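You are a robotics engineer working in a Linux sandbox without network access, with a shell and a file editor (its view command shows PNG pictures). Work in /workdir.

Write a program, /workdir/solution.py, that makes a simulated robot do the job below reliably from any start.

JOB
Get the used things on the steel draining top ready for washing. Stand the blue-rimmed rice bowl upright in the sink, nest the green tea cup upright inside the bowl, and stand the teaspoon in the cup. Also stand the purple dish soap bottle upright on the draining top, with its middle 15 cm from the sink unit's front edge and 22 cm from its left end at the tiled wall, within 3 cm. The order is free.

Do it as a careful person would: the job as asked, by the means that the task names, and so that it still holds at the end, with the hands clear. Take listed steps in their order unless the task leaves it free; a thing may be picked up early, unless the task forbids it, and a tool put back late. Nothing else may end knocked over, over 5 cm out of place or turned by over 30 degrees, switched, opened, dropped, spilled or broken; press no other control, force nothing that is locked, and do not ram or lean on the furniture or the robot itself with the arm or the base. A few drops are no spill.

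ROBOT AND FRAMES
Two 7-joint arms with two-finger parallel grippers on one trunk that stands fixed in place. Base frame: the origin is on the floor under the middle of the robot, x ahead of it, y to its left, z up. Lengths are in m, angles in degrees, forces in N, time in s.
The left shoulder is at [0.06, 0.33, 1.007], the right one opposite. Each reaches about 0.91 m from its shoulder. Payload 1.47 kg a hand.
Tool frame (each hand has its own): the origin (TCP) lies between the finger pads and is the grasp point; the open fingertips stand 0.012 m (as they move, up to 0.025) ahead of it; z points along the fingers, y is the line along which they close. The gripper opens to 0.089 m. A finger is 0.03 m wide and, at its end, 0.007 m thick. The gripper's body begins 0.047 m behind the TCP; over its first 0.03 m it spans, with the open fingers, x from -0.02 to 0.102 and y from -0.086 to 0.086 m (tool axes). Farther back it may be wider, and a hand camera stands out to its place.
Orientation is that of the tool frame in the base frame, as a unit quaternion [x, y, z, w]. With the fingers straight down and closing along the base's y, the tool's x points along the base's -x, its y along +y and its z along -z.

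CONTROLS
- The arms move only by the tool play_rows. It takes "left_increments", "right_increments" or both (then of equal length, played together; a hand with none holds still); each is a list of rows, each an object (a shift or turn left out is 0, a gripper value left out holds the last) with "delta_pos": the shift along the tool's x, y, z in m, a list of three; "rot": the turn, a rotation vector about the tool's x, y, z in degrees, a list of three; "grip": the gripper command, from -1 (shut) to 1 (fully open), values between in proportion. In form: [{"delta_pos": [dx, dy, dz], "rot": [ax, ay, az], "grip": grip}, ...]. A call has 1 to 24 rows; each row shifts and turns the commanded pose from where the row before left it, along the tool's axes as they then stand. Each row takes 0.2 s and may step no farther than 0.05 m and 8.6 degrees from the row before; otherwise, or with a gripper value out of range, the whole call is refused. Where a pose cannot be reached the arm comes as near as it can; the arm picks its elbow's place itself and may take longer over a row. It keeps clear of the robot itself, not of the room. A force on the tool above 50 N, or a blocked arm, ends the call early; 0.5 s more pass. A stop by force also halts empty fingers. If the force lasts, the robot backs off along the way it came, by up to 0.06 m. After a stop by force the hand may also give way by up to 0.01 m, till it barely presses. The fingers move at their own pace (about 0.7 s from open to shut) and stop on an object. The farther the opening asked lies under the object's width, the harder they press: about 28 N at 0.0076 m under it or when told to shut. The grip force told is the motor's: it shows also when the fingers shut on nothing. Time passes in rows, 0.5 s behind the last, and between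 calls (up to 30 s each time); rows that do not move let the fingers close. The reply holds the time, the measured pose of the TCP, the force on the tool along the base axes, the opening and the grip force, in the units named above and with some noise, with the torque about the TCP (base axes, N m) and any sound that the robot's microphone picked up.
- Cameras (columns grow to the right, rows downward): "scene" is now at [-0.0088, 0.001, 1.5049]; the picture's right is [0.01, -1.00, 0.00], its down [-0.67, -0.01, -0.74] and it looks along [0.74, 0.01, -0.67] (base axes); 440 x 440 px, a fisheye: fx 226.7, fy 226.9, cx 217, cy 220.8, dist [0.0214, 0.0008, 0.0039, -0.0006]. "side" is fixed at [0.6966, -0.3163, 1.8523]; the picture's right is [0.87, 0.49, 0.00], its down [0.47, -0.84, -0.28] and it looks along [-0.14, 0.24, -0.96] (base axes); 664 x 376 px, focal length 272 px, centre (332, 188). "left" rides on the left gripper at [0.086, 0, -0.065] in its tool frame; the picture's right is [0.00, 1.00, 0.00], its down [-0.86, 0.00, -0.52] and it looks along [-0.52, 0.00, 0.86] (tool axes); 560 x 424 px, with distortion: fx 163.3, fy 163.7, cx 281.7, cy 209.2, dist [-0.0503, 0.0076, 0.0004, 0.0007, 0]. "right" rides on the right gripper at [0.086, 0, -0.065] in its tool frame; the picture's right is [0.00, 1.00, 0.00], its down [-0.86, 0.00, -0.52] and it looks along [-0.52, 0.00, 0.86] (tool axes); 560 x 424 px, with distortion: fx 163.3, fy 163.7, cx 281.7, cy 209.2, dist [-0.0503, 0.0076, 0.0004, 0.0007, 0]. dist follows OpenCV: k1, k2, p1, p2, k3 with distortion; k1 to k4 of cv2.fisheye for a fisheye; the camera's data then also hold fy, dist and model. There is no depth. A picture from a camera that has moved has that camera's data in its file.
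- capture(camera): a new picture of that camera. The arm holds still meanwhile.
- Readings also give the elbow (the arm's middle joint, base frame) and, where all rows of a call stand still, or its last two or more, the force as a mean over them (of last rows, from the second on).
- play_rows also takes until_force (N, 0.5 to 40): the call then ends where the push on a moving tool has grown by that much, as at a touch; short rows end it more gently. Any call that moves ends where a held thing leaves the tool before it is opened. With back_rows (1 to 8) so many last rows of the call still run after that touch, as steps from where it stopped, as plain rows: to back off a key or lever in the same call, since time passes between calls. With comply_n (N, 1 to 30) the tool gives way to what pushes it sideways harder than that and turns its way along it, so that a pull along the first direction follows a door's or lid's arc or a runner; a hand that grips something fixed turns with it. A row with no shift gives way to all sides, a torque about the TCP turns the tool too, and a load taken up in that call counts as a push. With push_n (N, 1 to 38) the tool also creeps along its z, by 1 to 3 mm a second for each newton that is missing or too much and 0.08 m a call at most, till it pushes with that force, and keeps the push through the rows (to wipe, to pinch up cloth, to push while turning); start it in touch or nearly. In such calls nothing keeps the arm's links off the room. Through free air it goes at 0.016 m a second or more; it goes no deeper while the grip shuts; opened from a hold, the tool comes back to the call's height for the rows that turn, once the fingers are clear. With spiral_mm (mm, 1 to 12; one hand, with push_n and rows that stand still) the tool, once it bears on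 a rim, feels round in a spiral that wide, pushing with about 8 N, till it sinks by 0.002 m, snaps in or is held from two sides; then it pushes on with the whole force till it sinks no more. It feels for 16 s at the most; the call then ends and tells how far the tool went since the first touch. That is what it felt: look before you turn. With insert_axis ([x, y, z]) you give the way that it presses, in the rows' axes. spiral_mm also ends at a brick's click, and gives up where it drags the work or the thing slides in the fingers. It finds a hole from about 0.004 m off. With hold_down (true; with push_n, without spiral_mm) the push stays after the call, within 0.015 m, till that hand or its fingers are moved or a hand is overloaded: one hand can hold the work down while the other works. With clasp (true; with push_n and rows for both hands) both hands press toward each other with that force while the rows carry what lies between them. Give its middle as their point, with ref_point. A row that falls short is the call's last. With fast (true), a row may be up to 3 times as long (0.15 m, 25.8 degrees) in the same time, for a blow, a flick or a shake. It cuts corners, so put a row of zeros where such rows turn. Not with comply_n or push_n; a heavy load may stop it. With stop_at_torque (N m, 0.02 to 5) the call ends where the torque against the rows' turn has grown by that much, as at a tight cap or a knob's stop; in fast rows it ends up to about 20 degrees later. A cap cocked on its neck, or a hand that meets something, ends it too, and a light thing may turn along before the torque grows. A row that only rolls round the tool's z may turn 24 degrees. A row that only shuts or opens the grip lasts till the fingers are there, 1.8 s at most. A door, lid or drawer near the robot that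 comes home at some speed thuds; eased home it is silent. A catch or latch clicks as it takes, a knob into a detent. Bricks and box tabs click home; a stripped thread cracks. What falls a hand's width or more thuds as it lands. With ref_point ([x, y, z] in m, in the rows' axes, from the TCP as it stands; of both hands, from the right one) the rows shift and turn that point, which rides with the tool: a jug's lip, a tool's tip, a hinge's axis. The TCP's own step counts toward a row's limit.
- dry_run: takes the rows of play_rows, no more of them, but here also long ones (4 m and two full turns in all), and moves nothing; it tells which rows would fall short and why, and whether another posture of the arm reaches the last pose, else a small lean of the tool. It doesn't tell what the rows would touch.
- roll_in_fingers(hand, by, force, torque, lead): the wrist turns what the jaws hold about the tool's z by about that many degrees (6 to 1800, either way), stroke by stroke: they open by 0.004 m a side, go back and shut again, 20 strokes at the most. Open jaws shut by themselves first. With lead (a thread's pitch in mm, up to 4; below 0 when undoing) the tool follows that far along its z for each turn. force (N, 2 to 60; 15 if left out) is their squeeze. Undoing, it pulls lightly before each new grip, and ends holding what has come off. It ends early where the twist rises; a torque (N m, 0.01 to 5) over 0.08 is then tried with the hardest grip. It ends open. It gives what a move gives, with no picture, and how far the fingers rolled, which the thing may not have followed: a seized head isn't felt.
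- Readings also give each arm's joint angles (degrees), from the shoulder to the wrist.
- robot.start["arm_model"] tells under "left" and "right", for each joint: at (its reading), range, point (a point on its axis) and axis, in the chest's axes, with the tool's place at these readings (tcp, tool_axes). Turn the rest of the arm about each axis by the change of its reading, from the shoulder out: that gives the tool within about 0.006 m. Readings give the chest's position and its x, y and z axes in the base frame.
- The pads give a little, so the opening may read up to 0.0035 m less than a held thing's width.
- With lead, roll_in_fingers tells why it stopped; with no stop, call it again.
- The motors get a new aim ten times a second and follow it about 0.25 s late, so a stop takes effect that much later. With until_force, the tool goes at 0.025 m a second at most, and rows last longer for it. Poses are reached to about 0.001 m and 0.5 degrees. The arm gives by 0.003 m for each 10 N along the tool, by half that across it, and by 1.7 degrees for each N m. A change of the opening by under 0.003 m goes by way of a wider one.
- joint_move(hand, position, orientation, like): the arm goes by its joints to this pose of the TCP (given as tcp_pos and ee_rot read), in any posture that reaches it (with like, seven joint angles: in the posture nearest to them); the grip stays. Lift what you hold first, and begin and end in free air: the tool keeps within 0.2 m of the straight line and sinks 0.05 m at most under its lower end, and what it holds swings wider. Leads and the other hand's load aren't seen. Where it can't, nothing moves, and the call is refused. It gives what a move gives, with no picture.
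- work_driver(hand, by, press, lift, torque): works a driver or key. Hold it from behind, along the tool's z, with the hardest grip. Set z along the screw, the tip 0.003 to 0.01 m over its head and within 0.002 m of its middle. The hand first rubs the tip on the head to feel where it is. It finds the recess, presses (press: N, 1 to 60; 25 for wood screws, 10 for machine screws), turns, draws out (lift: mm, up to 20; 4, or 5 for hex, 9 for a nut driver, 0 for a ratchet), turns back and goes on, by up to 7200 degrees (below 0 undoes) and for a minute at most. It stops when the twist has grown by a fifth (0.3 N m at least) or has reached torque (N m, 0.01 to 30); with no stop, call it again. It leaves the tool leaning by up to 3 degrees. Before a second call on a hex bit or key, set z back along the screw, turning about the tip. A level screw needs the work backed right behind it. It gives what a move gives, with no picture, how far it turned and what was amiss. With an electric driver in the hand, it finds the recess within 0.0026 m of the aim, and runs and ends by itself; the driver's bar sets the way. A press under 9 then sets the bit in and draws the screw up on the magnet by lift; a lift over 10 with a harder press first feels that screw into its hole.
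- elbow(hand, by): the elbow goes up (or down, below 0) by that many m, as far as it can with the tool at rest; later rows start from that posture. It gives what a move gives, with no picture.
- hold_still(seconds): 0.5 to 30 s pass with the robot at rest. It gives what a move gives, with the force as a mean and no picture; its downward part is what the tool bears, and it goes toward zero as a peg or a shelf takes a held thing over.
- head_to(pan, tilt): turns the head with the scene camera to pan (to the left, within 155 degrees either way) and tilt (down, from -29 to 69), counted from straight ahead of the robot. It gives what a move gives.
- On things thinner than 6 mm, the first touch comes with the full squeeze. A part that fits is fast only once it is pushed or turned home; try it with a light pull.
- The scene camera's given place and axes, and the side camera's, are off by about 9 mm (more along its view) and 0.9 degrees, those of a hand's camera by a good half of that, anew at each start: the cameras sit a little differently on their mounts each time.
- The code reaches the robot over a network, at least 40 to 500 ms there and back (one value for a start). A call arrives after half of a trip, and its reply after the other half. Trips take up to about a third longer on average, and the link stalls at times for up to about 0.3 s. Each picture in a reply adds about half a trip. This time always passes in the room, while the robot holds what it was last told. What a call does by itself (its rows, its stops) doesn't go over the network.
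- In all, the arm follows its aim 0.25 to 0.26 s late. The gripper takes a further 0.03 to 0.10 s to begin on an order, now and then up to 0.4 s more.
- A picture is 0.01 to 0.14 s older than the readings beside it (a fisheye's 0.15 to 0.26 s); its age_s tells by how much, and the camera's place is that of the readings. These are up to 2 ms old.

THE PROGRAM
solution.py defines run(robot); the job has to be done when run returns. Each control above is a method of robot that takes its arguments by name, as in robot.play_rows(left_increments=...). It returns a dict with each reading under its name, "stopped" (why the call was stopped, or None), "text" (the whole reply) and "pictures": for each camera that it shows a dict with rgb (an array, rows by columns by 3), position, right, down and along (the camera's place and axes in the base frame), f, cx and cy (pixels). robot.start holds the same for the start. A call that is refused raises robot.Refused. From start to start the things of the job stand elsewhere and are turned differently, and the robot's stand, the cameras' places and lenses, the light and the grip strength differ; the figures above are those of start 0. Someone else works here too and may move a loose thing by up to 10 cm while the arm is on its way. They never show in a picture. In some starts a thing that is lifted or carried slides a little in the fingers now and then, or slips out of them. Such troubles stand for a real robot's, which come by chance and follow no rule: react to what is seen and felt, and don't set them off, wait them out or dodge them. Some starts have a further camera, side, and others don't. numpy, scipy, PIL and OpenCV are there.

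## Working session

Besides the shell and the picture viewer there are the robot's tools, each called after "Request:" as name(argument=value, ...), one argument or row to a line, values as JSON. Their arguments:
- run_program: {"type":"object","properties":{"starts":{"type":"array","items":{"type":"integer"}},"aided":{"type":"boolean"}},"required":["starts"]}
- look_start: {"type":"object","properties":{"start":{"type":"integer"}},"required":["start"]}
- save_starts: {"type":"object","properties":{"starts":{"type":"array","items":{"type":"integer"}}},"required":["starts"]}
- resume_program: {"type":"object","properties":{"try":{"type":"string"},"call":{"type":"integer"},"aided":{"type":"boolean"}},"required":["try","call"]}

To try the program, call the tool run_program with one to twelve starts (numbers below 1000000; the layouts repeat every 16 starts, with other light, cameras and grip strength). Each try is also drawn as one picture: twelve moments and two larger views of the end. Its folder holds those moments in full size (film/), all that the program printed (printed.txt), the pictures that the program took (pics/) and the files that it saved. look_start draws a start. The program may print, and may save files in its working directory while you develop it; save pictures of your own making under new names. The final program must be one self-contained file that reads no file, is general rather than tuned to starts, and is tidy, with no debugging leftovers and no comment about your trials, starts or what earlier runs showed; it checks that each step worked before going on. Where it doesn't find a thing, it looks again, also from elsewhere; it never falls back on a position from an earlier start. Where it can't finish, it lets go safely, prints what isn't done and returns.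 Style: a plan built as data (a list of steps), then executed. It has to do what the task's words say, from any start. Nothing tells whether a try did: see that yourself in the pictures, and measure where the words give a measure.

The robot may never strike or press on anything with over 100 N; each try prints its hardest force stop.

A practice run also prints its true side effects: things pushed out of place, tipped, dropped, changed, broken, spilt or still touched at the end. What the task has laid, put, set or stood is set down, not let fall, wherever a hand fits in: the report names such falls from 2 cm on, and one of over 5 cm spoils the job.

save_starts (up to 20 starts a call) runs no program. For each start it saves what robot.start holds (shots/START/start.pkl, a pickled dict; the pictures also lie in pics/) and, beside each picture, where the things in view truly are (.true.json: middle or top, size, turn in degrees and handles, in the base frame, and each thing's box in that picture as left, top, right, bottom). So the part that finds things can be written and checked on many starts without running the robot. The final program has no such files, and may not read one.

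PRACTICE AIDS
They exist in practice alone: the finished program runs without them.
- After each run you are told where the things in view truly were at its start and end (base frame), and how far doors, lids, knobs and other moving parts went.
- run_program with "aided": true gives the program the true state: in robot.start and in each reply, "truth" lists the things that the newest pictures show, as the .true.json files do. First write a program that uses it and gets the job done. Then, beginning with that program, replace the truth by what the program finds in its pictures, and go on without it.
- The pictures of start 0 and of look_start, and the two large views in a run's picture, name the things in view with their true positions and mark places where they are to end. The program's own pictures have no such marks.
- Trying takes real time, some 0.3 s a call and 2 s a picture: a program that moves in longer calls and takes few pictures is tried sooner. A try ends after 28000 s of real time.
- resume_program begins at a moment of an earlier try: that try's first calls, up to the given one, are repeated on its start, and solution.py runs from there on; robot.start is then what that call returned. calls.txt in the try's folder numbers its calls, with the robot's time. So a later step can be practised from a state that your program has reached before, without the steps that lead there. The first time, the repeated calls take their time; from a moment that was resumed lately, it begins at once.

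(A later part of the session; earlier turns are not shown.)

```bash
cd /workdir && cat src/70_handling.py
```

```text
# ---------------------------------------------------------------- ways to hold each thing

class Grip:
    """The tool's pose in the thing's frame, the fingers' width before and in the hold, and a cost.

    A flat thing is gripped by touch, with the fingertips on the ground. Where the fingers come down
    askew, they turn it into line as they shut.
    """

    def __init__(self, tool, open_width, width, cost, by_touch=False, skew=np.eye(4)):
        self.tool, self.in_hand = skew @ tool, inverse(tool)
        self.open, self.width, self.cost, self.by_touch = open_width, width, cost, by_touch

    def holds(self, opening):
        return max(0.4 * self.width - 0.001, self.width - 0.011) < opening < self.width + 0.012


def bowl_grips():
    """One finger inside and one outside the rim, along the sloping wall."""
    on_wall = shift([0, BOWL_RIM[0] - 0.002, BOWL_RIM[1]]) @ turn(AHEAD, -24)
    return [Grip(turn(UP, round_by) @ on_wall @ tool_attitude(side, lean) @ shift(0.003 * UP), 0.04, 0.005, abs(lean) / 60)
            for round_by, side, lean in combinations(range(0, 360, 15), (0, 180), (-20, 0, 20)).T]


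def cup_grips():
    """Across the outside, near the rim."""
    return [Grip(shift((0.07 - 0.00012 * abs(lean)) * UP) @ tool_attitude(heading, lean), OPEN, 0.064, abs(lean) / 100)
            for heading, lean in combinations(range(0, 360, 15), (-45, -20, 0, 20, 45, 60)).T]


def bottle_grips():
    """Across the top of the body or, where no finger fits beside that, across the cap."""
    body = [Grip(shift(0.128 * UP) @ tool_attitude(heading, lean), width + 0.022, width, abs(abs(lean) - 60) / 150)
            for heading, lean in combinations(range(0, 360, 90), (-75, -60, -45, 45, 60, 75, 85)).T
            for width in [2 * BOTTLE_HALF[int(heading % 180 == 0)]]]
    cap = [Grip(shift(0.153 * UP) @ tool_attitude(heading, lean) @ shift([0.015 * np.sign(lean), 0, -0.021]),
                0.044, 2 * CAP_RADIUS, 0.8 + abs(abs(lean) - 60) / 150)
           for heading, lean in combinations(range(0, 360, 15), (-60, 30, 45, 60, 75)).T]
    return body + cap


def spoon_grips():
    """Across the handle, the fingertips on the ground; leant toward the scoop it can be stood up."""
    grips = []
    for heading, lean, roll, skew, along in combinations(
            (0, 180), (-20, 0, 12, 20, 30, 45), (-7, 0, 7), (-45, -25, 0, 25, 45), (-0.035, -0.02)).T:
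        attitude, width = tool_attitude(heading, lean, roll), 0.034 if skew else 0.024
        tips = carry(attitude, corners_of((-0.015, 0.015), (-width / 2 - 0.007, width / 2 + 0.007), [fingertip_reach(width)]))
        corner = carry(attitude, [-0.015 * np.sign(lean), 0, fingertip_reach(width)])
        tool = shift([along - corner[0], -corner[1], -tips[:, 2].min()]) @ attitude
        cost = abs(lean - 25) / 60 + abs(roll) / 10 + 10 * (along + 0.035) + abs(skew) / 30 + heading / 250
        if not skew or (lean >= 20 and not roll):
            grips.append(Grip(tool, width, 0.008, cost, True, shift(along * AHEAD) @ turn(UP, skew) @ shift(-along * AHEAD)))
    return grips


GRIPS = {"bowl": bowl_grips, "cup": cup_grips, "bottle": bottle_grips, "spoon": spoon_grips}

# ---------------------------------------------------------------- taking a thing from here to there

STANDOFF = 0.07                         # from where the fingers go straight in
FIRST_LIFT, LIFT = 0.012, 0.02          # to try the hold, and then to carry
OVER_PLACE, LAST_LOOK = 0.09, 0.015     # heights from which a place is looked at
OVERSHOOT = 0.008                       # how far below a place its touch is felt for

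# Poses in which a thing may be set down, what each costs, and what it may touch there.
Places = namedtuple("Places", "poses costs touching")
Route = namedtuple("Route", "lifted via over down cost")


def at_height(thing, tools, in_hand, height):
    """The tool poses moved up or down till the thing's lowest point is at that height."""
    return shift((height - thing.lowest(tools @ in_hand))[..., None] * UP) @ tools


def plan_route(arm, joints, thing, in_hand, grip, places):
    """The best way to carry the thing, held in this posture, to one of the places; None if there is none."""
    world = arm.world
    holding = Bearing(grip.width, thing.carried(in_hand), thing)
    setting, leaving = holding._replace(touching=places.touching), Bearing(grip.open, NO_LOAD, thing, places.touching)
    here, downs = arm.model.forward(joints[None])[0], places.poses @ inverse(in_hand)
    costs = places.costs + apart(here, downs)[1] / 400
    roomy = cheapest(costs, np.minimum(arm.hand_slack(downs, setting), arm.hand_slack(downs, leaving)) > 0, 60)
    reachable = Rehearsal.starting_at(arm, downs[roomy], costs[roomy], setting, joints).index
    usable = list(dict.fromkeys(roomy[reachable]))[:12]
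    if not usable:
        return None
    low = thing.lowest(here @ in_hand)
    heights = [low + LIFT, low + OVER_PLACE] + [TOP + LIFT, TOP + OVER_PLACE] * int(low < TOP - OVER_PLACE)
    twists = (0, -80, 80) if apart(here, downs[usable])[1].max() > 120 else (0,)
    choice, height, detour, twist = combinations(usable, heights, (0, 1), twists)
    downs, costs = downs[choice.astype(int)], costs[choice.astype(int)] + 4 * (height - low) + 0.1 * detour
    middle = world.on_unit(carry(here @ in_hand, thing.middle))
    off_walls = np.clip(middle, (0, RIGHT_END + 0.06, 0), (0.43, LEFT_END - 0.08, 2)) - middle
    lifted = at_height(thing, shift(world.unit[:3, :3] @ off_walls) @ here, in_hand, height)
    over = at_height(thing, downs, in_hand, np.maximum(height, thing.lowest(downs @ in_hand) + LIFT))
    via = blend(lifted, over, 0.3)
    via[twist != 0, :3, :3] = (turn(UP, twist) @ lifted)[twist != 0, :3, :3]
    forward = np.minimum(0.17 - world.on_unit(via[:, :3, 3])[:, 0], 0) * detour
    via = at_height(thing, shift(forward[:, None] * world.unit[:3, 0]) @ via, in_hand, height)
    rehearsal = Rehearsal.going_on(arm, joints, costs + np.abs(twist) / 400)
    rehearsal.leg(lifted, Bearing(grip.width, NO_LOAD, thing, [SURFACE])).leg(via, holding).leg(over, holding)
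    rehearsal.leg(downs, setting).leg(downs @ shift(-STANDOFF * UP), leaving)
    routes = (Route(lifted[k], via[k], over[k], downs[k], cost + awkwardness(end)) for k, _, end, cost in rehearsal)
    return min(routes, key=lambda route: route.cost, default=None)


def plan_pick(arm, thing, places):
    """A grip from which the thing can be taken to the places, and the posture to begin in; or None."""
    grips = GRIPS[thing.name]()
    tools = thing.pose @ np.array([grip.tool for grip in grips])
    costs = np.array([grip.cost for grip in grips]) + arm.world.random.uniform(0, 0.05, len(grips))
    options = []
    for width in {grip.open for grip in grips}:
        bearing = Bearing(width, touching=[SURFACE, thing.name])
        slack = np.where([grip.open == width for grip in grips], arm.hand_slack(tools, bearing), -1)
        usable = cheapest(costs + np.exp(-np.maximum(slack, 0) / 0.008), (slack > 0) & (tools[:, 2, 2] < 0), 90)
        rehearsal = Rehearsal.starting_at(arm, tools[usable] @ shift(-STANDOFF * UP), costs[usable], Bearing(width))
        options += [option._replace(index=usable[option.index]) for option in rehearsal.leg(tools[usable], bearing)]
    plans, tried = [], []
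    for index, start, end, cost in sorted(options, key=lambda option: option.cost):
        if len(plans) < 4 and len(tried) < 30 and not any(
                index == other and np.abs(end - joints).max() < 0.6 for other, joints in tried):
            tried.append((index, end))
            route = plan_route(arm, end, thing, grips[index].in_hand, grips[index], places)
            if route:
                plans.append((cost + route.cost, grips[index], start))
    return min(plans, key=lambda plan: plan[0])[1:] if plans else None


def spots_on_top(world):
    """Free places on the draining top, to set a thing down and take it anew; a spoon best points left."""
    x, y, yaw = combinations((0.09, 0.15, 0.21), (0.25, 0.31, 0.38), range(0, 360, 30))
    costs = 4 * np.hypot(x - 0.17, y - 0.28) + 1.5 * (1 - np.sin(np.radians(yaw)))
    return Places(world.unit @ shift(np.column_stack([x, y, 0 * x + TOP])) @ turn(UP, yaw), costs, [SURFACE])


def pick_up(arm, thing, grip, posture):
    """Bring the open fingers round the thing, looking again on the way, and shut them."""
    arm.set_width(grip.open)
    arm.travel(posture)
    if not still_there(arm, thing, 0.012):
        raise Trouble(f"the {thing.name} is not to be seen where it was")
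    target = thing.pose @ grip.tool
    bearing = Bearing(grip.open, touching=[SURFACE, thing.name])
    Rehearsal.going_on(arm, arm.joints, np.zeros(1)).leg(target[None], bearing).best(f"the {thing.name}")
    arm.follow(target @ shift(-STANDOFF * UP), pace=CAREFUL)
    try:
        if grip.by_touch:
            arm.feel(shift(0.004 * UP) @ target)
            touched = arm.feel(shift(-0.004 * UP) @ target, step=0.001)
            arrived = touched and apart(arm.tool, target)[0] < 0.005
        else:
            arm.feel(target)
            arrived = apart(arm.tool, target)[0] < 0.004
            still_there(arm, thing, 0.008)
        if not (arrived and grip.holds(arm.set_width(grip.width + 0.004, 0))):
            raise Trouble(f"the fingers did not get hold of the {thing.name}")
    except Trouble:
        let_go(arm, thing, grip.open)
        raise
    arm.held, arm.grip = thing, grip
    arm.in_hand = grip.in_hand if grip.by_touch else inverse(arm.tool) @ thing.pose


def still_there(arm, thing, leeway):
    """Look once more; tells whether the thing is seen. It is trouble if it has moved by more than the leeway."""
    before = thing.pose
    seen = arm.world.study(arm.world.picture(arm), thing)
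    if thing.name != "spoon":
        alike = thing.pose @ turn(UP, np.arange(0, 360, 180 if thing.name == "bottle" else 1))
        thing.pose = alike[np.argmin(apart(alike, before)[1])]
    distance, angle = apart(before, thing.pose)
    if distance > leeway or angle > 15:
        raise Moved(f"the {thing.name} is not where it was")
    return seen


def let_go(arm, thing, width):
    """Open the fingers and draw them back from the thing."""
    if arm.held:
        thing.pose, thing.doubt, arm.held = arm.tool @ arm.in_hand, np.inf, None
    arm.set_width(min(arm.reading("opening") + 0.008, width), width)
    back = -arm.aim[:3, 2]
    ways = np.array([far * way for far in (STANDOFF, STANDOFF / 2) for way in (back, unit(back + UP), UP)])
    bearing = Bearing(width, NO_LOAD, thing, [SURFACE, *arm.world.things])
    for way in Rehearsal.going_on(arm, arm.joints, 2.0 * np.arange(len(ways))).leg(shift(ways) @ arm.aim, bearing):
        arm.follow(shift(ways[way.index]) @ arm.aim, pace=CAREFUL)
        break


def set_down(arm, places_now):
    """Carry what the hand holds to one of its places, lower it till it touches, and let it go."""
    world, thing = arm.world, arm.held
    arm.follow(shift(FIRST_LIFT * UP) @ arm.aim, pace=SLOW)
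    world.check_hold(arm)
    route = plan_route(arm, arm.joints, thing, arm.in_hand, arm.grip, places_now(world))
    if route is None:
        raise NoRoute(f"no clear way to carry the {thing.name}")
    arm.follow(route.lifted, route.via, route.over, pace=CAREFUL)
    down = route.down
    if arm.aim[2, 3] > down[2, 3] + OVER_PLACE + 0.01:
        arm.follow(shift(OVER_PLACE * UP) @ down, pace=CAREFUL)
    down = line_up(arm, places_now, down)
    if arm.aim[2, 3] > down[2, 3] + LAST_LOOK + 0.01:
        if arm.feel(shift(LAST_LOOK * UP) @ down):
            raise Trouble(f"the {thing.name} met something above its place")
        down = line_up(arm, places_now, down)
    touched = arm.feel(shift(-OVERSHOOT * UP) @ down, force=2.5, step=0.002)
    dbg("   touch", touched, round(arm.tool[2, 3] - down[2, 3], 4))
    if touched and arm.tool[2, 3] > down[2, 3] + 0.008:
        raise Trouble(f"the {thing.name} met something above its place")
    let_go(arm, thing, arm.grip.open)


def line_up(arm, places_now, planned):
    """Look at the held thing and its place and bring it right above that; tells the tool's pose down there."""
    arm.world.check_hold(arm)
    downs = places_now(arm.world).poses @ inverse(arm.in_hand)
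    distance, angle = apart(planned, downs)
    nearest = np.argmin(distance + angle / 500)
    if distance[nearest] > 0.025 or angle[nearest] > 20:
        raise Moved(f"the {arm.held.name} is not above its place")
    down = downs[nearest]
    arm.follow(shift(max(arm.aim[2, 3] - down[2, 3], LAST_LOOK) * UP) @ down, pace=SLOW)
    return down
```

```bash
cd /workdir && cat src/80_plan.py; cat exp/rec.py; cat mk.sh show.sh; cat dev.py
```

```text
# ---------------------------------------------------------------- the job

SOAP_SPOT = np.array([0.152, LEFT_END - 0.222, TOP])
SINK_SPOTS = [(0.17, -0.10), (0.17, -0.2), (0.2, -0.02), (0.2, -0.29)]
MOST_TRIES = 7
UPRIGHT = 10        # degrees


def in_sink(world):
    spot, yaw = combinations(range(len(SINK_SPOTS)), range(0, 360, 20))
    spots = np.column_stack([np.array(SINK_SPOTS)[spot.astype(int)], 0 * spot + SINK_FLOOR])
    return Places(world.unit @ shift(spots) @ turn(UP, yaw), 1.5 * spot, [SURFACE])


def in_bowl(world):
    yaws = np.arange(0, 360, 20)
    return Places(shift(carry(world.bowl.pose, BOWL_FLOOR * UP)) @ turn(UP, yaws), 0.0 * yaws, ["bowl"])


def in_cup(world):
    yaw, lean = combinations(range(0, 360, 20), (-20, 0, 12, 22))
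    floor = shift(carry(world.cup.pose, CUP_FLOOR * UP)) @ turn(UP, yaw) @ shift(np.outer(lean * 0.0003, AHEAD))
    return Places(floor @ turn(LEFT, 90 - lean) @ shift(-SPOON_TIP), np.abs(np.abs(lean) - 18) / 30, ["cup"])


def on_soap_spot(world):
    yaws = np.arange(0, 360, 20)
    return Places(world.unit @ shift(SOAP_SPOT) @ turn(UP, yaws), 0.0 * yaws, [SURFACE])


def bowl_stands_in_sink(world):
    return tilt_of(world.bowl.pose) < UPRIGHT and abs(world.bowl.pose[2, 3] - SINK_FLOOR) < 0.01


def cup_stands_in_bowl(world):
    return tilt_of(world.cup.pose) < UPRIGHT and apart(in_bowl(world).poses[0], world.cup.pose)[0] < 0.015


def spoon_stands_in_cup(world):
    x, y, z = carry(inverse(world.cup.pose) @ world.spoon.pose, SPOON_TIP)
    return np.hypot(x, y) < CUP_RIM[0] and z < 0.03 and tilt_of(world.spoon.pose) > 40


def soap_stands_on_spot(world):
    miss = world.on_unit(world.bottle.pose[:3, 3]) - SOAP_SPOT
    return tilt_of(world.bottle.pose) < UPRIGHT and np.linalg.norm(miss) < 0.015


# A step: what it is for, the thing, the hands to try, where the thing may go, how to tell that it is
# there, and the thing that must be in its place first.
Step = namedtuple("Step", "aim thing hands places is_done after", defaults=(None,))
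PLAN = [
    Step("stand the bowl in the sink", "bowl", ("left", "right"), in_sink, bowl_stands_in_sink),
    Step("nest the cup in the bowl", "cup", ("left", "right"), in_bowl, cup_stands_in_bowl, "bowl"),
    Step("stand the spoon in the cup", "spoon", ("left", "right"), in_cup, spoon_stands_in_cup, "cup"),
    Step("stand the soap on the draining top", "bottle", ("right", "left"), on_soap_spot, soap_stands_on_spot),
]


def park(arm):
    """Take the hand up and back, out of the way."""
    side = 1 if arm.name == "left" else -1
    x, y, z, heading = combinations((0.2, 0.26), (0.24, 0.3), (1.16, 1.24), range(0, 360, 30))
    spots = np.column_stack([x, side * y, z])
    if np.linalg.norm(spots - arm.tool[:3, 3], axis=1).min() > 0.02:
        arm.go_to_one_of(shift(spots) @ tool_attitude(heading, 0), 3 * (x - y - z), "the resting place")


def survey(world):
    """Find the sink unit and the things: roughly from where the cameras are, then from close by."""
    left, right = world.arms.values()
    pictures = world.readings["pictures"]
    views = [world.view_from(arm, pictures[arm.name]) for arm in (left, right)]
    world.unit, _ = find_unit(views + [View(pictures["scene"])])
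    close = [world.look_at(right, carry(world.unit, (0.22, -0.25, 0.78)), WIDE_LOOK)]
    park(right)
    for spot in ((0.22, -0.03, 0.78), (0.18, 0.3, TOP)):
        close.append(world.look_at(left, carry(world.unit, spot), WIDE_LOOK))
    world.unit, _ = find_unit(close + close + views, world.unit)
    world.surveyed = True
    for view in close[::-1] + views:
        world.study(view)
    world.just_seen.clear()


def take(world, step, thing):
    """Pick the thing up so that it can go to its place or, failing that, to a spot where it is easier to take."""
    for hand in step.hands:
        arm = world.arms[hand]
        park(world.other_arm(arm))
        plan = plan_pick(arm, thing, step.places(world)) or plan_pick(arm, thing, spots_on_top(world))
        if plan:
            pick_up(arm, thing, *plan)
            return arm
    raise Trouble(f"no clear way to take the {thing.name}")


def deliver(arm, step):
    """Set the held thing on its place or, where no way leads there, on the top to take it anew."""
    try:
        set_down(arm, step.places)
    except NoRoute:
        set_down(arm, spots_on_top)


def after_slip(arm):
    """Where the fingers have lost their thing, take them away from where it will have come down."""
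    thing = arm.held
    if thing and not arm.grip.holds(arm.reading("opening")):
        let_go(arm, thing, arm.grip.open)
        thing.pose = arm.world.settled(thing, thing.pose)


def carry_out(world, step):
    """Do one step, trying again after trouble; tells whether it is seen to be done."""
    thing, arm = world.things[step.thing], world.arms[step.hands[0]]
    for tries_left in range(MOST_TRIES, -1, -1):
        try:
            after_slip(arm)
            if not arm.held:
                park(world.other_arm(arm))
                world.find(arm, thing)
                if step.is_done(world):
                    return True
                if tries_left < 2:
                    break
                arm = take(world, step, thing)
            deliver(arm, step)
        except Trouble as trouble:
            print(f"{step.aim}: {trouble}")
    return False


def run(robot):
    world = World(robot)
    survey(world)
    done = {None}
    for step in PLAN:
        if step.after in done and carry_out(world, step):
            done.add(step.thing)
        else:
            print(f"Not done: {step.aim}")
    for arm in world.arms.values():
        park(arm)


import pickle as _pickle, traceback as _tb, time as _time
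_F=open('dbg.txt','w'); _S={}
_NAMES={'bowl':'used rice bowl','cup':'tea cup','spoon':'teaspoon','bottle':'dish soap bottle'}
def dbg(*a):
    r=_S.get('r'); print('[%3d %6.1f]'%(len(r.log)-1,r.t),*a,file=_F,flush=True)
def _r(v,n=4): return np.round(np.asarray(v,float),n).tolist()
def _pd(T): return '%s h%d t%d'%(_r(T[:3,3]),heading_of(T[:3,0]),round(tilt_of(T)))
class _Rec:
    def __init__(s,r): s._r=r; s.log=[('start',{},r.start)]; s.start=r.start; s.Refused=r.Refused; s.t=0; s.truth={}; s.marks=[]
    def __getattr__(s,n):
        f=getattr(s._r,n)
        def g(**k):
            try: o=f(**k)
            except s.Refused as e: dbg('REFUSED',n,e); raise
            s.log.append((n,k,o)); s.t=o.get('t',s.t)
            if n=='capture':
                tr=o.get('truth') or []
                s.truth={t['name']:t for t in (tr['things'] if isinstance(tr,dict) else tr)}
            if o.get('stopped'): dbg('  stopped:',o['stopped'][:160])
            for l in o['text'].split('\n'):
                if any(w in l for w in ('leant','sound','heard','thud','left the','slid')): dbg('  !!',l[:160])
            return o
        return g
def _tr(th):
    t=_S['r'].truth.get(_NAMES[th.name])
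    if not t or th.pose is None: return ''
    mid={'bowl':.0305,'cup':.039,'bottle':.0945,'spoon':.003}[th.name]
    return 'err %s true yaw %s tilt %s'%(_r(1000*(carry(th.pose,[0,0,mid])-t['centre']),1),t['yaw'],t['tilt'])
def _wrap(owner,name,after):
    f=owner[name] if isinstance(owner,dict) else getattr(owner,name)
    def g(*a,**k):
        t=_time.process_time()
        try: o=f(*a,**k)
        except Trouble as e: dbg(name,'TROUBLE',type(e).__name__,e); raise
        after(o,_time.process_time()-t,*a,**k); return o
    if isinstance(owner,dict): owner[name]=g
    else: setattr(owner,name,g)
def _a_study(o,t,w,v,wanted=None):
    _S['r'].marks.append((len(_S['r'].log)-1,w.unit,{n:(None if x.pose is None else x.pose.copy()) for n,x in w.things.items()},{n:a.camera_error for n,a in w.arms.items()}))
    _S['w']=w
    dbg('study',wanted and wanted.name,o,'%.1fs'%t)
    for n,x in w.things.items():
        if x.pose is not None and x.pose is not _S.get(n): dbg('     ',n,_pd(x.pose),'d%.1f'%(1000*x.doubt),_tr(x))
        _S[n]=x.pose
_wrap(World,'study',_a_study)
_wrap(World,'check_hold',lambda o,t,w,a: dbg('hold',a.held.name,'%.2f'%o,'open',a.reading('opening'),'in grip',_r(1000*difference(inverse(a.grip.in_hand),inverse(a.in_hand))[0],1),_r(np.degrees(difference(inverse(a.grip.in_hand),inverse(a.in_hand))[1]),1)))
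_wrap(Arm,'set_width',lambda o,t,a,*w: dbg('width',_r(w),'->',o,a.reading('grasp_force'),a.reading('contact_force')))
_wrap(Arm,'feel',lambda o,t,a,T,**k: dbg('feel',o,'left',_r(1000*difference(a.tool,T)[0],1),a.reading('contact_force')))
_G=globals()
_wrap(_G,'plan_pick',lambda o,t,a,th,P: dbg('plan_pick',a.name,th.name,'%.1fs'%t,o and ('cost %.2f'%o[0].cost,_pd(th.pose@o[0].tool),_r(np.degrees(o[1]),0))))
_wrap(_G,'find_unit',lambda o,t,*a: dbg('unit',_pd(o[0]),'yaw %.2f'%heading_of(o[0][:3,0]),'%.2f %.1fs'%(o[1],t)))
_wrap(_G,'carry_out',lambda o,t,w,st: dbg('=====',st.aim,o))
for _n in ('pick_up','set_down'): _wrap(_G,_n,lambda o,t,*a,_n=_n: dbg(_n,'ok'))
_f0=World.view_from
def _vf(arm,pic):
    v=_f0(arm,pic); w=arm.world
    _S['r'].marks.append((len(_S['r'].log)-1,w.unit,{n:(None if x.pose is None else x.pose.copy()) for n,x in w.things.items()},{n:a.camera_error for n,a in w.arms.items()})); return v
World.view_from=staticmethod(_vf)
_run=run
def run(robot):
    r=_S['r']=_Rec(robot)
    try: _run(r)
    except BaseException: dbg(_tb.format_exc()); raise
    finally:
        dbg('END'); _pickle.dump(r.log,open('log.pkl','wb')); _pickle.dump(r.marks,open('marks.pkl','wb'))
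#!/bin/sh
cd /workdir; cat src/*.py exp/rec.py $1 > solution.py; python -m py_compile solution.py
#!/bin/sh
# short log of a run: show.sh N [pattern]
cat /workdir/runs/$(printf %03d ${1%_*})_start${1#*_}/dbg.txt | grep -E "${2:-TROUBLE|=====|hold|touch|!!|stopped|plan_pick|REFUSED|Error|END|unit}" | grep -v "changed by as much" | cut -c1-${3:-170}
import sys,glob,pickle,json,time
import numpy as np
np.set_printoptions(precision=4,suppress=True,linewidth=200)
for f in sorted(glob.glob('/workdir/src/*.py')): exec(compile(open(f).read(),f,'exec'))
from tools import start,truth,save,project as proj0
def rdir(run): a,b=str(run).split('_') if '_' in str(run) else (run,'*'); return glob.glob(f'/workdir/runs/{int(a):03d}_start{b}')[0]
def load(run): return pickle.load(open(rdir(run)+'/log.pkl','rb'))
def captures(L):
    st=dict(L[0][2]); out=[]
    for i,(n,k,o) in enumerate(L[1:],1):
        if n=='capture': out.append(dict(i=i,cam=k['camera'],pic=o['pictures'][k['camera']],st=dict(st),truth=o.get('truth')))
        elif n!='dry_run': st.update(o)
    return out
def sheet(ims,cols,scale=1):
    ims=[cv2.resize(i,None,fx=scale,fy=scale,interpolation=cv2.INTER_CUBIC if scale>1 else cv2.INTER_AREA) for i in ims]
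    h=max(i.shape[0] for i in ims); w=max(i.shape[1] for i in ims)
    ims=[np.pad(i,((0,h-i.shape[0]),(0,w-i.shape[1]),(0,0))) for i in ims]
    while len(ims)%cols: ims.append(ims[0]*0)
    return np.vstack([np.hstack(ims[i:i+cols]) for i in range(0,len(ims),cols)])
class FA:
    def __init__(s,n): s.name=n; s.camera_error=np.eye(4)
    def reading(s,w): return s.st[f'{s.name}_{w}']
    tool=Arm.tool
def views_of(run,cal=None):
    C=captures(load(run)); A={n:FA(n) for n in ('left','right')}; V=[]
    if cal:
        for n,e in pickle.load(open(cal,'rb')).items(): A[n].camera_error=e
    for c in C:
        a=A.get(c['cam'])
        if c['cam']=='side': continue
        if a: a.st=c['st']
        V.append(View(c['pic'],a)); V[-1].rgb=c['pic']['rgb']; V[-1].c=c
    return V
def draw3(v,im,P,col,s=1,closed=False,off=(0,0)):
    P=np.asarray(P,float)
    if closed: P=np.vstack([P,P[:1]])
    P=np.vstack([np.linspace(a,b,12 if len(P)<12 else 2) for a,b in zip(P,P[1:])])
    p=v.project(P); ok=((p>-30)&(p<v.size+30)).all(1); p=np.rint((p-off+.5)*s-.5).astype(int)
    for a,b,o,q in zip(p,p[1:],ok,ok[1:]):
        if o and q: cv2.line(im,tuple(map(int,a)),tuple(map(int,b)),col,1,cv2.LINE_AA)
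def draw_box(v,im,lo,hi,U,col,s=1):
    c=carry(U,combinations(*zip(lo,hi)).T)
    for a in range(8):
        for b in (1,2,4):
            if not a&b: draw3(v,im,c[[a,a|b]],col,s)
def draw_cyl(v,im,a,b,r,U,col,s=1):
    a,b=carry(U,[a,b]); z=unit(b-a); x=unit(np.cross(z,(a+b)/2-v.place[:3,3])); R=np.transpose([x,np.cross(z,x),z])
    for e in (a,b): draw3(v,im,circle(r,0,24)@R.T+e,col,s,True)
    for sg in (-1,1): draw3(v,im,[a+sg*r*x,b+sg*r*x],col,s)
def triangulate(V,obs):
    A=[];b=[]
    for k,u,w in obs:
        P=V[k].place; d=P[:3,:3]@V[k].rays([[u,w]])[0]; M=np.eye(3)-np.outer(d,d); A.append(M); b.append(M@P[:3,3])
    x=np.linalg.lstsq(np.vstack(A),np.concatenate(b),rcond=None)[0]
    return x,np.abs(np.vstack(A)@x-np.concatenate(b)).max()
def marks(run): return pickle.load(open(rdir(run)+'/marks.pkl','rb'))
def shots(run):
    """call index -> view (with camera error, unit and believed poses after studying it)"""
    M={m[0]:m for m in marks(run)}; out={}; last=M[min(M)]
    for v in views_of(run):
        i=v.c['i']; m=M.get(i) or M[min(k for k in M if k>=i)]
        if v.arm:
            a=FA(v.arm.name); a.camera_error=m[3][a.name]; a.st=v.c['st']; v.arm=a
        v.unit,v.poses=m[1],m[2]; t=v.c['truth'] or []
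        v.truth={x['name']:x for x in (t['things'] if isinstance(t,dict) else t)}; out[i]=v
    return out
TH={t.name:t for t in (rice_bowl(),tea_cup(),soap_bottle(),teaspoon())}
def outline(v,im,th,P,col,s=1,off=(0,0)):
    if th.name=='spoon':
        for k in range(4): draw3(v,im,carry(P,SPOON_EDGE[12*k:12*k+12]),col,s,False,off)
    else:
        c,_=silhouette(carry(inverse(v.place)@P,th.look.hull)); draw3(v,im,carry(v.place,c),col,s,True,off)
def crop(v,centre,half=70,s=3,poses=None,gain=1.3):
    p=np.rint(v.project(np.asarray(centre,float))).astype(int); p=np.clip(p,half,v.size-half); o=p-half
    im=cv2.resize(np.clip(v.rgb[o[1]:o[1]+2*half,o[0]:o[0]+2*half]*gain,0,255).astype(np.uint8),None,fx=s,fy=s,interpolation=cv2.INTER_CUBIC)
    for n,P in (poses or {}).items():
        if P is not None: outline(v,im,TH[n],P,(255,255,0),s,o)
    cv2.putText(im,str(v.c['i']),(4,16),0,.55,(255,80,80),2)
    return im
```

```bash
cd /workdir && ./show.sh 8_3 . 190 | head -230
```

```text
[  0    0.0] unit [0.2458, 0.0075, 0.0] h-1 t0 yaw -1.20 0.54 0.4s
[ 13   18.2] unit [0.2419, -0.0015, 0.0] h0 t0 yaw -0.00 0.51 0.1s
[ 13   18.2] study None False 5.5s
[ 13   18.2]       bowl [0.3004, 0.3484, 0.8] h0 t0 d7.8 err [0.4, -1.6, -0.5] true yaw 82.0 tilt 0
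[ 13   18.2]       cup [0.515, 0.2356, 0.8] h-1 t0 d7.3 err [-1.0, -0.4, 0.0] true yaw 146.0 tilt 0
[ 13   18.2]       spoon [0.4209, 0.446, 0.8] h178 t0 d9.2 err [0.9, -3.0, 1.0] true yaw 178.0 tilt 3
[ 13   18.2] study None False 0.3s
[ 13   18.2]       cup [0.5143, 0.2308, 0.8] h-2 t0 d9.4 err [-1.7, -5.2, 0.0] true yaw 146.0 tilt 0
[ 13   18.2]       bottle [0.5238, -0.4729, 0.8] h-30 t0 d14.5 err [-1.2, -4.9, 0.5] true yaw 146.0 tilt 0
[ 13   18.2] study None False 0.6s
[ 13   18.2]       bottle [0.5244, -0.466, 0.8] h-30 t0 d10.8 err [-0.6, 2.0, 0.5] true yaw 146.0 tilt 0
[ 13   18.2] study None False 0.1s
[ 13   18.2]       bowl [0.3006, 0.3498, 0.8] h-4 t0 d6.8 err [0.6, -0.2, -0.5] true yaw 82.0 tilt 0
[ 13   18.2]       cup [0.5112, 0.2393, 0.8] h2 t0 d10.2 err [-4.8, 3.3, 0.0] true yaw 146.0 tilt 0
[ 13   18.2]       spoon [0.4204, 0.448, 0.8] h177 t0 d8.5 err [0.4, -1.0, 1.0] true yaw 178.0 tilt 3
[ 13   18.2] study None False 0.2s
[ 13   18.2]       cup [0.5121, 0.2336, 0.8] h0 t0 d11.2 err [-3.9, -2.4, 0.0] true yaw 146.0 tilt 0
[ 16   28.9] study bowl True 0.4s
[ 16   28.9]       bowl [0.3003, 0.349, 0.8] h-1 t0 d4.6 err [0.3, -1.0, -0.5] true yaw 82.0 tilt 0
[ 16   28.9]       spoon [0.4199, 0.447, 0.8] h177 t0 d6.6 err [-0.1, -2.0, 1.0] true yaw 178.0 tilt 3
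[ 16   28.9] plan_pick left bowl 5.9s ('cost 0.00', '[0.3378, 0.3094, 0.8573] h43 t156', [-12.0, -14.0, 27.0, 137.0, -6.0, 76.0, 60.0])
[ 17   36.7] width [0.04] -> 0.0395 0.0 [-0.2, 0.1, -0.2]
[ 20   40.4] study bowl True 0.5s
[ 20   40.4]       bowl [0.2998, 0.3486, 0.8] h1 t0 d4.9 err [-0.2, -1.4, -0.5] true yaw 82.0 tilt 0
[ 20   40.4]       spoon [0.4203, 0.446, 0.8] h177 t0 d4.8 err [0.3, -3.0, 1.0] true yaw 178.0 tilt 3
[ 22   46.2] feel False left [0.1, -0.3, 1.6] [-0.2, 0.5, 0.4]
[ 24   47.4] study bowl True 0.4s
[ 24   47.4]       bowl [0.2994, 0.3492, 0.8] h-2 t0 d3.9 err [-0.6, -0.8, -0.5] true yaw 82.0 tilt 0
[ 25   49.7] width [0.009, 0.0] -> 0.0058 21.0 [0.6, 0.8, -0.3]
[ 25   49.7] pick_up ok
[ 28   52.0] study None False 0.2s
[ 28   52.0]       bowl [0.2979, 0.3493, 0.8134] h0 t3 dinf err [-2.7, -0.6, -1.1] true yaw 82.0 tilt 3
[ 28   52.0] hold bowl 0.99 open 0.0058 in grip [0.4, 0.0, 1.0] [-1.8, -2.7, -0.3]
[ 34   65.4] study None False 0.3s
[ 34   65.4]       bowl [0.4141, -0.1014, 0.731] h-59 t0 dinf err [-1.9, 1.7, -0.5] true yaw 22.0 tilt 1
[ 34   65.4] hold bowl 1.00 open 0.0058 in grip [-0.6, 0.2, 0.1] [-1.8, -2.6, -0.7]
[ 36   71.3] feel False left [-0.4, -0.7, 0.3] [-0.7, 0.1, -1.1]
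[ 38   72.5] study None False 0.2s
[ 38   72.5]       bowl [0.4096, -0.0983, 0.6535] h-58 t2 dinf err [-1.7, 0.6, -0.1] true yaw 21.0 tilt 2
[ 38   72.5] hold bowl 0.99 open 0.004 in grip [-0.6, 0.0, 2.9] [-1.9, -5.2, -2.1]
[ 40   77.0] feel True left [-0.3, -0.5, -7.8] [-0.9, -0.6, -1.0]
[ 40   77.0]    touch True -0.0002
[ 41   78.6] width [0.012, 0.04] -> 0.0401 0.1 [1.1, 0.1, 0.5]
[ 42   80.1] set_down ok
[ 45   83.6] study bowl True 0.4s
[ 45   83.6]       bowl [0.4136, -0.1015, 0.64] h-55 t0 d4.6 err [-0.4, 0.5, -0.5] true yaw 19.0 tilt 0
[ 45   83.6] ===== stand the bowl in the sink True
[ 49   89.8] study cup True 0.4s
[ 49   89.8]       cup [0.5158, 0.235, 0.8] h8 t0 d4.5 err [-0.2, -1.0, 0.0] true yaw 146.0 tilt 0
[ 49   89.8] plan_pick left cup 8.2s ('cost 0.00', '[0.5158, 0.235, 0.87] h68 t180', [5.0, 1.0, 7.0, 121.0, -0.0, 59.0, 81.0])
[ 50   99.9] width [0.089] -> 0.0884 0.0 [-0.3, -1.1, 0.1]
[ 53  102.3] study cup True 0.2s
[ 53  102.3]       cup [0.5158, 0.2352, 0.8] h5 t0 d4.1 err [-0.2, -0.8, 0.0] true yaw 146.0 tilt 0
[ 55  107.8] feel False left [1.0, -0.0, -0.4] [0.2, 0.5, -0.1]
[ 57  109.0] study cup True 0.5s
[ 57  109.0]       cup [0.5157, 0.2353, 0.8] h7 t0 d3.1 err [-0.3, -0.7, 0.0] true yaw 146.0 tilt 0
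[ 58  111.8] width [0.068, 0.0] -> 0.0636 20.7 [-1.0, -1.0, 0.0]
[ 58  111.8] pick_up ok
[ 61  114.0] study None False 0.1s
[ 61  114.0]       cup [0.5144, 0.2327, 0.8095] h9 t1 dinf err [-1.5, -2.7, -1.5] true yaw 146.0 tilt 0
[ 61  114.0] hold cup 0.96 open 0.0636 in grip [1.1, 1.4, 2.0] [0.8, -0.4, -0.9]
[ 67  124.8] study None False 0.1s
[ 67  124.8]       bowl [0.4132, -0.103, 0.64] h-50 t0 d4.8 err [-0.8, -1.0, -0.5] true yaw 19.0 tilt 0
[ 67  124.8]       cup [0.4131, -0.1023, 0.7359] h0 t1 dinf err [-2.8, -3.8, -2.1] true yaw 133.0 tilt 1
[ 67  124.8] hold cup 0.98 open 0.0627 in grip [1.6, 2.1, 3.0] [1.5, -0.6, -0.7]
[ 69  130.5] feel False left [0.9, -0.8, 0.6] [1.4, -0.1, -1.3]
[ 71  131.6] study None False 0.1s
[ 71  131.6]       bowl [0.4134, -0.1032, 0.64] h-52 t0 d3.6 err [-0.6, -1.2, -0.5] true yaw 19.0 tilt 0
[ 71  131.6]       cup [0.4141, -0.0996, 0.6642] h1 t1 dinf err [-1.2, -2.2, -0.8] true yaw 133.0 tilt 1
[ 71  131.6] hold cup 0.97 open 0.0627 in grip [0.6, 0.5, 1.5] [0.6, -0.2, -2.5]
[ 73  135.8] feel True left [0.1, -0.3, -7.7] [0.1, -1.2, -0.2]
[ 73  135.8]    touch True -0.0003
[ 74  137.4] width [0.0707, 0.089] -> 0.0889 0.1 [0.0, 1.2, -0.1]
[ 75  138.9] set_down ok
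[ 78  141.6] study cup True 0.1s
[ 78  141.6]       cup [0.4135, -0.1016, 0.648] h-1 t0 d4.6 err [-0.5, -0.6, 0.0] true yaw 131.0 tilt 0
[ 78  141.6] ===== nest the cup in the bowl True
[ 81  145.7] study spoon True 5.2s
[ 81  145.7]       spoon [0.4204, 0.448, 0.8] h177 t0 d4.6 err [0.4, -1.0, 1.0] true yaw 178.0 tilt 3
[ 81  145.7] plan_pick left spoon 3.0s ('cost 1.98', '[0.4449, 0.4423, 0.8279] h132 t135', [2.0, 24.0, 4.0, 106.0, -29.0, 88.0, 150.0])
[ 82  156.2] width [0.034] -> 0.0335 0.1 [-0.3, 0.9, -0.2]
[ 86  160.6] study spoon True 5.4s
[ 86  160.6]       spoon [0.4229, 0.4479, 0.8] h177 t0 d4.0 err [2.9, -1.1, 1.0] true yaw 178.0 tilt 3
[ 88  171.1] feel False left [0.5, -0.5, -0.2] [-0.1, 0.2, 0.0]
[ 89  173.2] feel True left [0.7, -0.8, -4.1] [-0.4, -0.6, 1.0]
[ 90  174.7] width [0.012, 0.0] -> 0.0 5.3 [-0.4, -0.6, 9.1]
[ 91  176.8] width [0.008, 0.034] -> 0.0341 0.1 [0.1, 0.6, 0.9]
[ 92  178.3] pick_up TROUBLE Trouble the fingers did not get hold of the spoon
[ 95  180.7] study spoon False 5.4s
[ 99  193.0] study spoon True 0.4s
[ 99  193.0] plan_pick left spoon 5.1s ('cost 1.98', '[0.4474, 0.4422, 0.8279] h132 t135', [3.0, 24.0, 2.0, 105.0, -29.0, 88.0, 149.0])
[100  199.6] width [0.034] -> 0.0341 0.0 [0.1, 0.1, -0.8]
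[106  208.3] study spoon False 5.1s
[106  208.3] pick_up TROUBLE Trouble the spoon is not to be seen where it was
[110  218.1] study spoon False 4.7s
[114  229.4] study spoon True 0.4s
[118  234.4] study spoon True 5.1s
[118  234.4] plan_pick left spoon 4.6s ('cost 1.98', '[0.4474, 0.4422, 0.8279] h132 t135', [6.0, 24.0, -1.0, 105.0, -28.0, 88.0, 149.0])
[119  245.2] width [0.034] -> 0.0341 0.0 [-0.2, -0.4, 0.3]
[124  252.7] study spoon False 5.3s
[124  252.7] pick_up TROUBLE Trouble the spoon is not to be seen where it was
[128  263.0] study spoon False 4.8s
[132  274.4] study spoon True 0.3s
[136  279.8] study spoon True 4.8s
[136  279.8] plan_pick left spoon 4.8s ('cost 1.98', '[0.4474, 0.4422, 0.8279] h132 t135', [6.0, 24.0, -0.0, 105.0, -28.0, 88.0, 149.0])
[137  290.5] width [0.034] -> 0.0341 0.1 [0.1, 0.2, -0.5]
[142  298.0] study spoon False 5.1s
[142  298.0] pick_up TROUBLE Trouble the spoon is not to be seen where it was
[146  307.9] study spoon False 4.9s
[150  319.6] study spoon True 0.4s
[154  325.4] study spoon True 4.1s
[154  325.4] plan_pick left spoon 3.2s ('cost 1.98', '[0.4474, 0.4422, 0.8279] h132 t135', [5.0, 24.0, 0.0, 105.0, -28.0, 88.0, 149.0])
[155  334.5] width [0.034] -> 0.0341 0.1 [-0.5, -0.1, -0.4]
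[160  341.9] study spoon False 4.0s
[160  341.9] pick_up TROUBLE Trouble the spoon is not to be seen where it was
[164  350.7] study spoon False 3.9s
[168  361.1] study spoon True 4.4s
[172  370.5] study spoon True 4.6s
[172  370.5] plan_pick left spoon 3.3s ('cost 1.98', '[0.4474, 0.4422, 0.8279] h132 t135', [11.0, 24.0, -7.0, 105.0, -26.0, 87.0, 147.0])
[173  379.5] width [0.034] -> 0.0341 0.0 [-0.4, -0.1, 0.4]
[178  387.5] study spoon False 4.7s
[178  387.5] pick_up TROUBLE Trouble the spoon is not to be seen where it was
[182  396.8] study spoon False 4.6s
[186  408.1] study spoon True 0.3s
[190  413.7] study spoon False 4.8s
[194  423.2] study spoon False 4.4s
[197  430.9] study spoon False 4.4s
[201  440.5] study spoon False 4.4s
[201  440.5]       bottle [0.5237, -0.4677, 0.8] h-30 t0 d7.4 err [-1.3, 0.3, 0.5] true yaw 146.0 tilt 0
[206  451.7] study spoon False 4.8s
[211  465.4] study spoon True 0.3s
[211  465.4]       spoon [0.4086, -0.0754, 0.7099] h-79 t60 d6.2 err [-15.9, -534.9, -90.6] true yaw 165.0 tilt 3
[211  465.4] ===== stand the spoon in the cup True
[219  481.6] study bottle False 2.0s
[223  490.9] study bottle True 0.7s
[223  490.9]       bottle [0.524, -0.4683, 0.8] h-31 t0 d7.3 err [-1.0, -0.3, 0.5] true yaw 146.0 tilt 0
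[226  494.7] study bottle True 0.4s
[226  494.7]       bottle [0.5249, -0.4686, 0.8] h-30 t0 d7.3 err [-0.1, -0.6, 0.5] true yaw 146.0 tilt 0
[229  498.5] study bottle True 0.6s
[229  498.5]       bottle [0.5272, -0.465, 0.8] h-10 t0 d5.6 err [2.2, 3.0, 0.5] true yaw 146.0 tilt 0
[229  498.5] plan_pick right bottle 3.6s ('cost 0.80', '[0.5264, -0.4544, 0.9765] h94 t120', [-0.0, 5.0, 19.0, 119.0, -59.0, 85.0, -55.0])
[230  504.2] width [0.044] -> 0.0441 0.0 [-1.1, 1.7, -0.3]
[233  506.9] study bottle True 0.6s
[233  506.9]       bottle [0.5238, -0.4675, 0.8] h-27 t0 d5.6 err [-1.2, 0.5, 0.5] true yaw 146.0 tilt 0
[233  506.9] pick_up TROUBLE Moved the bottle is not where it was
[233  506.9] plan_pick right bottle 3.1s ('cost 0.80', '[0.5235, -0.4568, 0.9765] h92 t120', [4.0, 6.0, 14.0, 117.0, -58.0, 87.0, -54.0])
[234  511.8] width [0.044] -> 0.0441 0.0 [0.3, -0.2, -0.1]
[237  513.9] study bottle True 0.6s
[237  513.9]       bottle [0.5238, -0.4661, 0.8] h-27 t0 d5.4 err [-1.2, 1.9, 0.5] true yaw 146.0 tilt 0
[239  519.9] feel False left [-1.1, 0.4, -0.8] [0.2, 0.1, 0.1]
[241  521.0] study bottle True 0.6s
[241  521.0]       bottle [0.5264, -0.4526, 0.8] h-57 t0 d3.0 err [1.4, 15.4, 0.5] true yaw 146.0 tilt 0
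[242  522.9] width [0.044, 0.044] -> 0.0441 0.0 [0.0, -0.4, -0.5]
[243  524.4] pick_up TROUBLE Moved the bottle is not where it was
[247  530.6] study bottle True 2.0s
[247  530.6]       bottle [0.5246, -0.4677, 0.8] h147 t0 d4.5 err [-0.4, 0.3, 0.5] true yaw 146.0 tilt 0
[247  530.6] plan_pick right bottle 3.3s ('cost 0.80', '[0.5252, -0.457, 0.9765] h-92 t120', [12.0, 10.0, 6.0, 111.0, -55.0, 90.0, 127.0])
[248  537.0] width [0.044] -> 0.0441 0.0 [0.0, -0.1, 0.6]
[251  539.4] study bottle True 1.1s
[251  539.4]       bottle [0.5241, -0.4682, 0.8] h148 t0 d4.9 err [-0.9, -0.2, 0.5] true yaw 146.0 tilt 0
[253  546.0] feel False left [0.4, -0.1, -0.1] [0.0, 0.0, -0.5]
[255  547.1] study bottle True 1.3s
[255  547.1]       bottle [0.5238, -0.4676, 0.8] h145 t0 d3.7 err [-1.2, 0.4, 0.5] true yaw 146.0 tilt 0
[256  550.1] width [0.03, 0.0] -> 0.0278 20.5 [0.2, 0.1, -0.9]
[256  550.1] pick_up ok
[259  552.3] study None False 0.4s
[259  552.3]       bottle [0.5183, -0.4647, 0.8135] h145 t2 dinf err [-4.0, 1.3, 2.0] true yaw 146.0 tilt 0
[259  552.3] hold bottle 0.56 open 0.0278 in grip [-1.5, -1.3, -1.7] [0.3, 1.5, 2.4]
[261  555.9]   stopped: stopped in row 2 (right hand): the held thing left the tool; the commanded pose is now the measured one
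[261  555.9]   !! heard: thud
[261  555.9]   !! stopped in row 2 (right hand): the held thing left the tool; the commanded pose is now the measured one
[261  555.9] set_down TROUBLE Trouble the right arm did not arrive: stopped in row 2 (right hand): the held thing left the tool; the commanded pose is now the measured one
[262  557.3] width [0.008, 0.044] -> 0.044 0.0 [0.6, 0.3, 0.2]
[267  563.4] study bottle True 0.8s
[267  563.4]       bottle [0.5405, -0.3487, 0.66] h156 t90 d6.1 err [1.3, -2.1, 0.0] true yaw 157.0 tilt 90
[267  563.4] plan_pick right bottle 0.1s None
[267  563.4] plan_pick right bottle 0.1s None
[269  568.8] plan_pick left bottle 0.1s None
[269  568.8] plan_pick left bottle 0.1s None
[274  575.2] study bottle True 0.6s
[274  575.2]       bottle [0.5404, -0.3466, 0.66] h157 t90 d4.3 err [0.1, 0.5, 0.0] true yaw 157.0 tilt 90
[274  575.2] plan_pick right bottle 0.0s None
[274  575.2] plan_pick right bottle 0.1s None
[276  580.6] plan_pick left bottle 0.1s None
[276  580.6] plan_pick left bottle 0.1s None
[281  587.2] study bottle True 0.7s
[281  587.2]       bottle [0.5399, -0.3465, 0.66] h156 t90 d4.4 err [-0.1, 0.4, 0.0] true yaw 157.0 tilt 90
[281  587.2] plan_pick right bottle 0.0s None
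[281  587.2] plan_pick right bottle 0.0s None
[284  593.6] plan_pick left bottle 0.1s None
[284  593.6] plan_pick left bottle 0.1s None
[288  599.3] study bottle True 0.6s
[288  599.3]       bottle [0.5399, -0.3466, 0.66] h157 t90 d4.4 err [-0.2, 0.5, 0.0] true yaw 157.0 tilt 90
[288  599.3] ===== stand the soap on the draining top False
[291  605.4] END
```

```bash
cd /workdir && cat exp/offline.py; cat /tmp/d2.py; ls runs runs/008_start3 runs/008_start3/film
```

```text
# offline planning check with true poses and a kinematic stand-in
exec(open('/workdir/dev.py').read())
NAMES={'bowl':'used rice bowl','cup':'tea cup','spoon':'teaspoon','bottle':'dish soap bottle'}
class R:
    class Refused(Exception): pass
    def __init__(s,n): s.start=start(n)
def setq(w,a,q):
    T=a.model.forward(q[None])[0]; w.readings.update({a.name+'_joint angles':np.degrees(q),a.name+'_tcp_pos':T[:3,3],a.name+'_ee_rot':Rotation.from_matrix(T[:3,:3]).as_quat()}); a.aim=T
def mk(s):
    w=World(R(s)); T=truth(s); w.unit=shift([T['sink bowl']['top'][0]-.245,0,0]); w.surveyed=True
    for n,t in w.things.items(): t.pose=shift(T[NAMES[n]]['centre'][:2]+[.8])@turn(UP,T[NAMES[n]]['yaw'])
    for a in w.arms.values():
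        def jm(q,a=a): setq(w,a,q); w.moves+=1; return True
        a.joint_move=jm
    w.moves=0
    return w
def desc(T): return 'h%4d tilt%3d'%(heading_of(T[:3,0]),180-tilt_of(T))
def sim(s,steps=PLAN):
    w=mk(s)
    for st in steps:
        a=w.arms[st.hands[0]]; th=w.things[st.thing]
        for k in range(3):
            t=time.time(); park(w.other_arm(a)); P=st.places(w); plan=plan_pick(a,th,P); tag=''
            if plan is None: P=spots_on_top(w); plan=plan_pick(a,th,P); tag='STAGED'
            if plan is None: print(s,th.name,'NO PLAN %.0fs'%(time.time()-t)); th.pose=st.places(w).poses[0]; break
            g,q=plan; w.readings[a.name+'_opening']=g.open; w.moves=0; a.travel(q)
            c=Rehearsal.going_on(a,q,np.zeros(1)).leg((th.pose@g.tool)[None],Bearing(g.open,touching=[SURFACE,th.name])).best('x')
            r=plan_route(a,c.end,th,g.in_hand,g,P)
            print(s,th.name,tag,'grip %.2f w%.3f'%(g.cost,g.width),desc(th.pose@g.tool),'pick %.2f'%c.cost,np.degrees(c.end).round().astype(int).tolist(),'->',desc(r.down),'route %.2f lift %.2f'%(r.cost,r.lifted[2,3]-(th.pose@g.tool)[2,3]),'jm',w.moves,'%.0fs'%(time.time()-t),flush=True)
            th.pose=r.down@g.in_hand
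            re=Rehearsal.going_on(a,c.end,np.zeros(1))
            q=c.end
            for T in (r.lifted,r.via,r.over,r.down,r.down@shift(-STANDOFF*UP)):
                o=a.model.forward(q[None])[0]
                for u in np.linspace(0,1,20): q=a.model.approach(q[None],blend(o,T,u)[None])[0]
            setq(w,a,q)
            if not tag: break
if __name__=='__main__':
    for s in map(int,sys.argv[1:]):
        try: sim(s)
        except Trouble as e: print(s,'TROUBLE',e)
exec(open('/workdir/exp/offline.py').read().split("if __name__")[0])
def simspoon(s):
    w=mk(s); w.bowl.pose=in_sink(w).poses[0]; w.cup.pose=in_bowl(w).poses[0]
    global mk0
    return w
mk0=mk
def mk(s):
    w=mk0(s); w.bowl.pose=in_sink(w).poses[0]; w.cup.pose=in_bowl(w).poses[0]
    print(s,'unit %.3f'%w.unit[0,3],'spoon',w.on_unit(w.spoon.pose[:3,3])[:2],round(heading_of(w.spoon.pose[:3,0]))); return w
for s in map(int,sys.argv[1:]): sim(s,PLAN[2:3])
runs:
003_start0
004_start0
005_start0
006_start0
007_start1
008_start0
008_start2
008_start3
008_start4

runs/008_start3:
calls.txt
dbg.txt
film
film.png
log.pkl
marks.pkl
pics
printed.txt
solution.py

runs/008_start3/film:
00_0s.png
01_28s.png
02_56s.png
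03_82s.png
04_114s.png
05_146s.png
06_200s.png
07_260s.png
08_324s.png
09_404s.png
10_513s.png
11_605s.png
```

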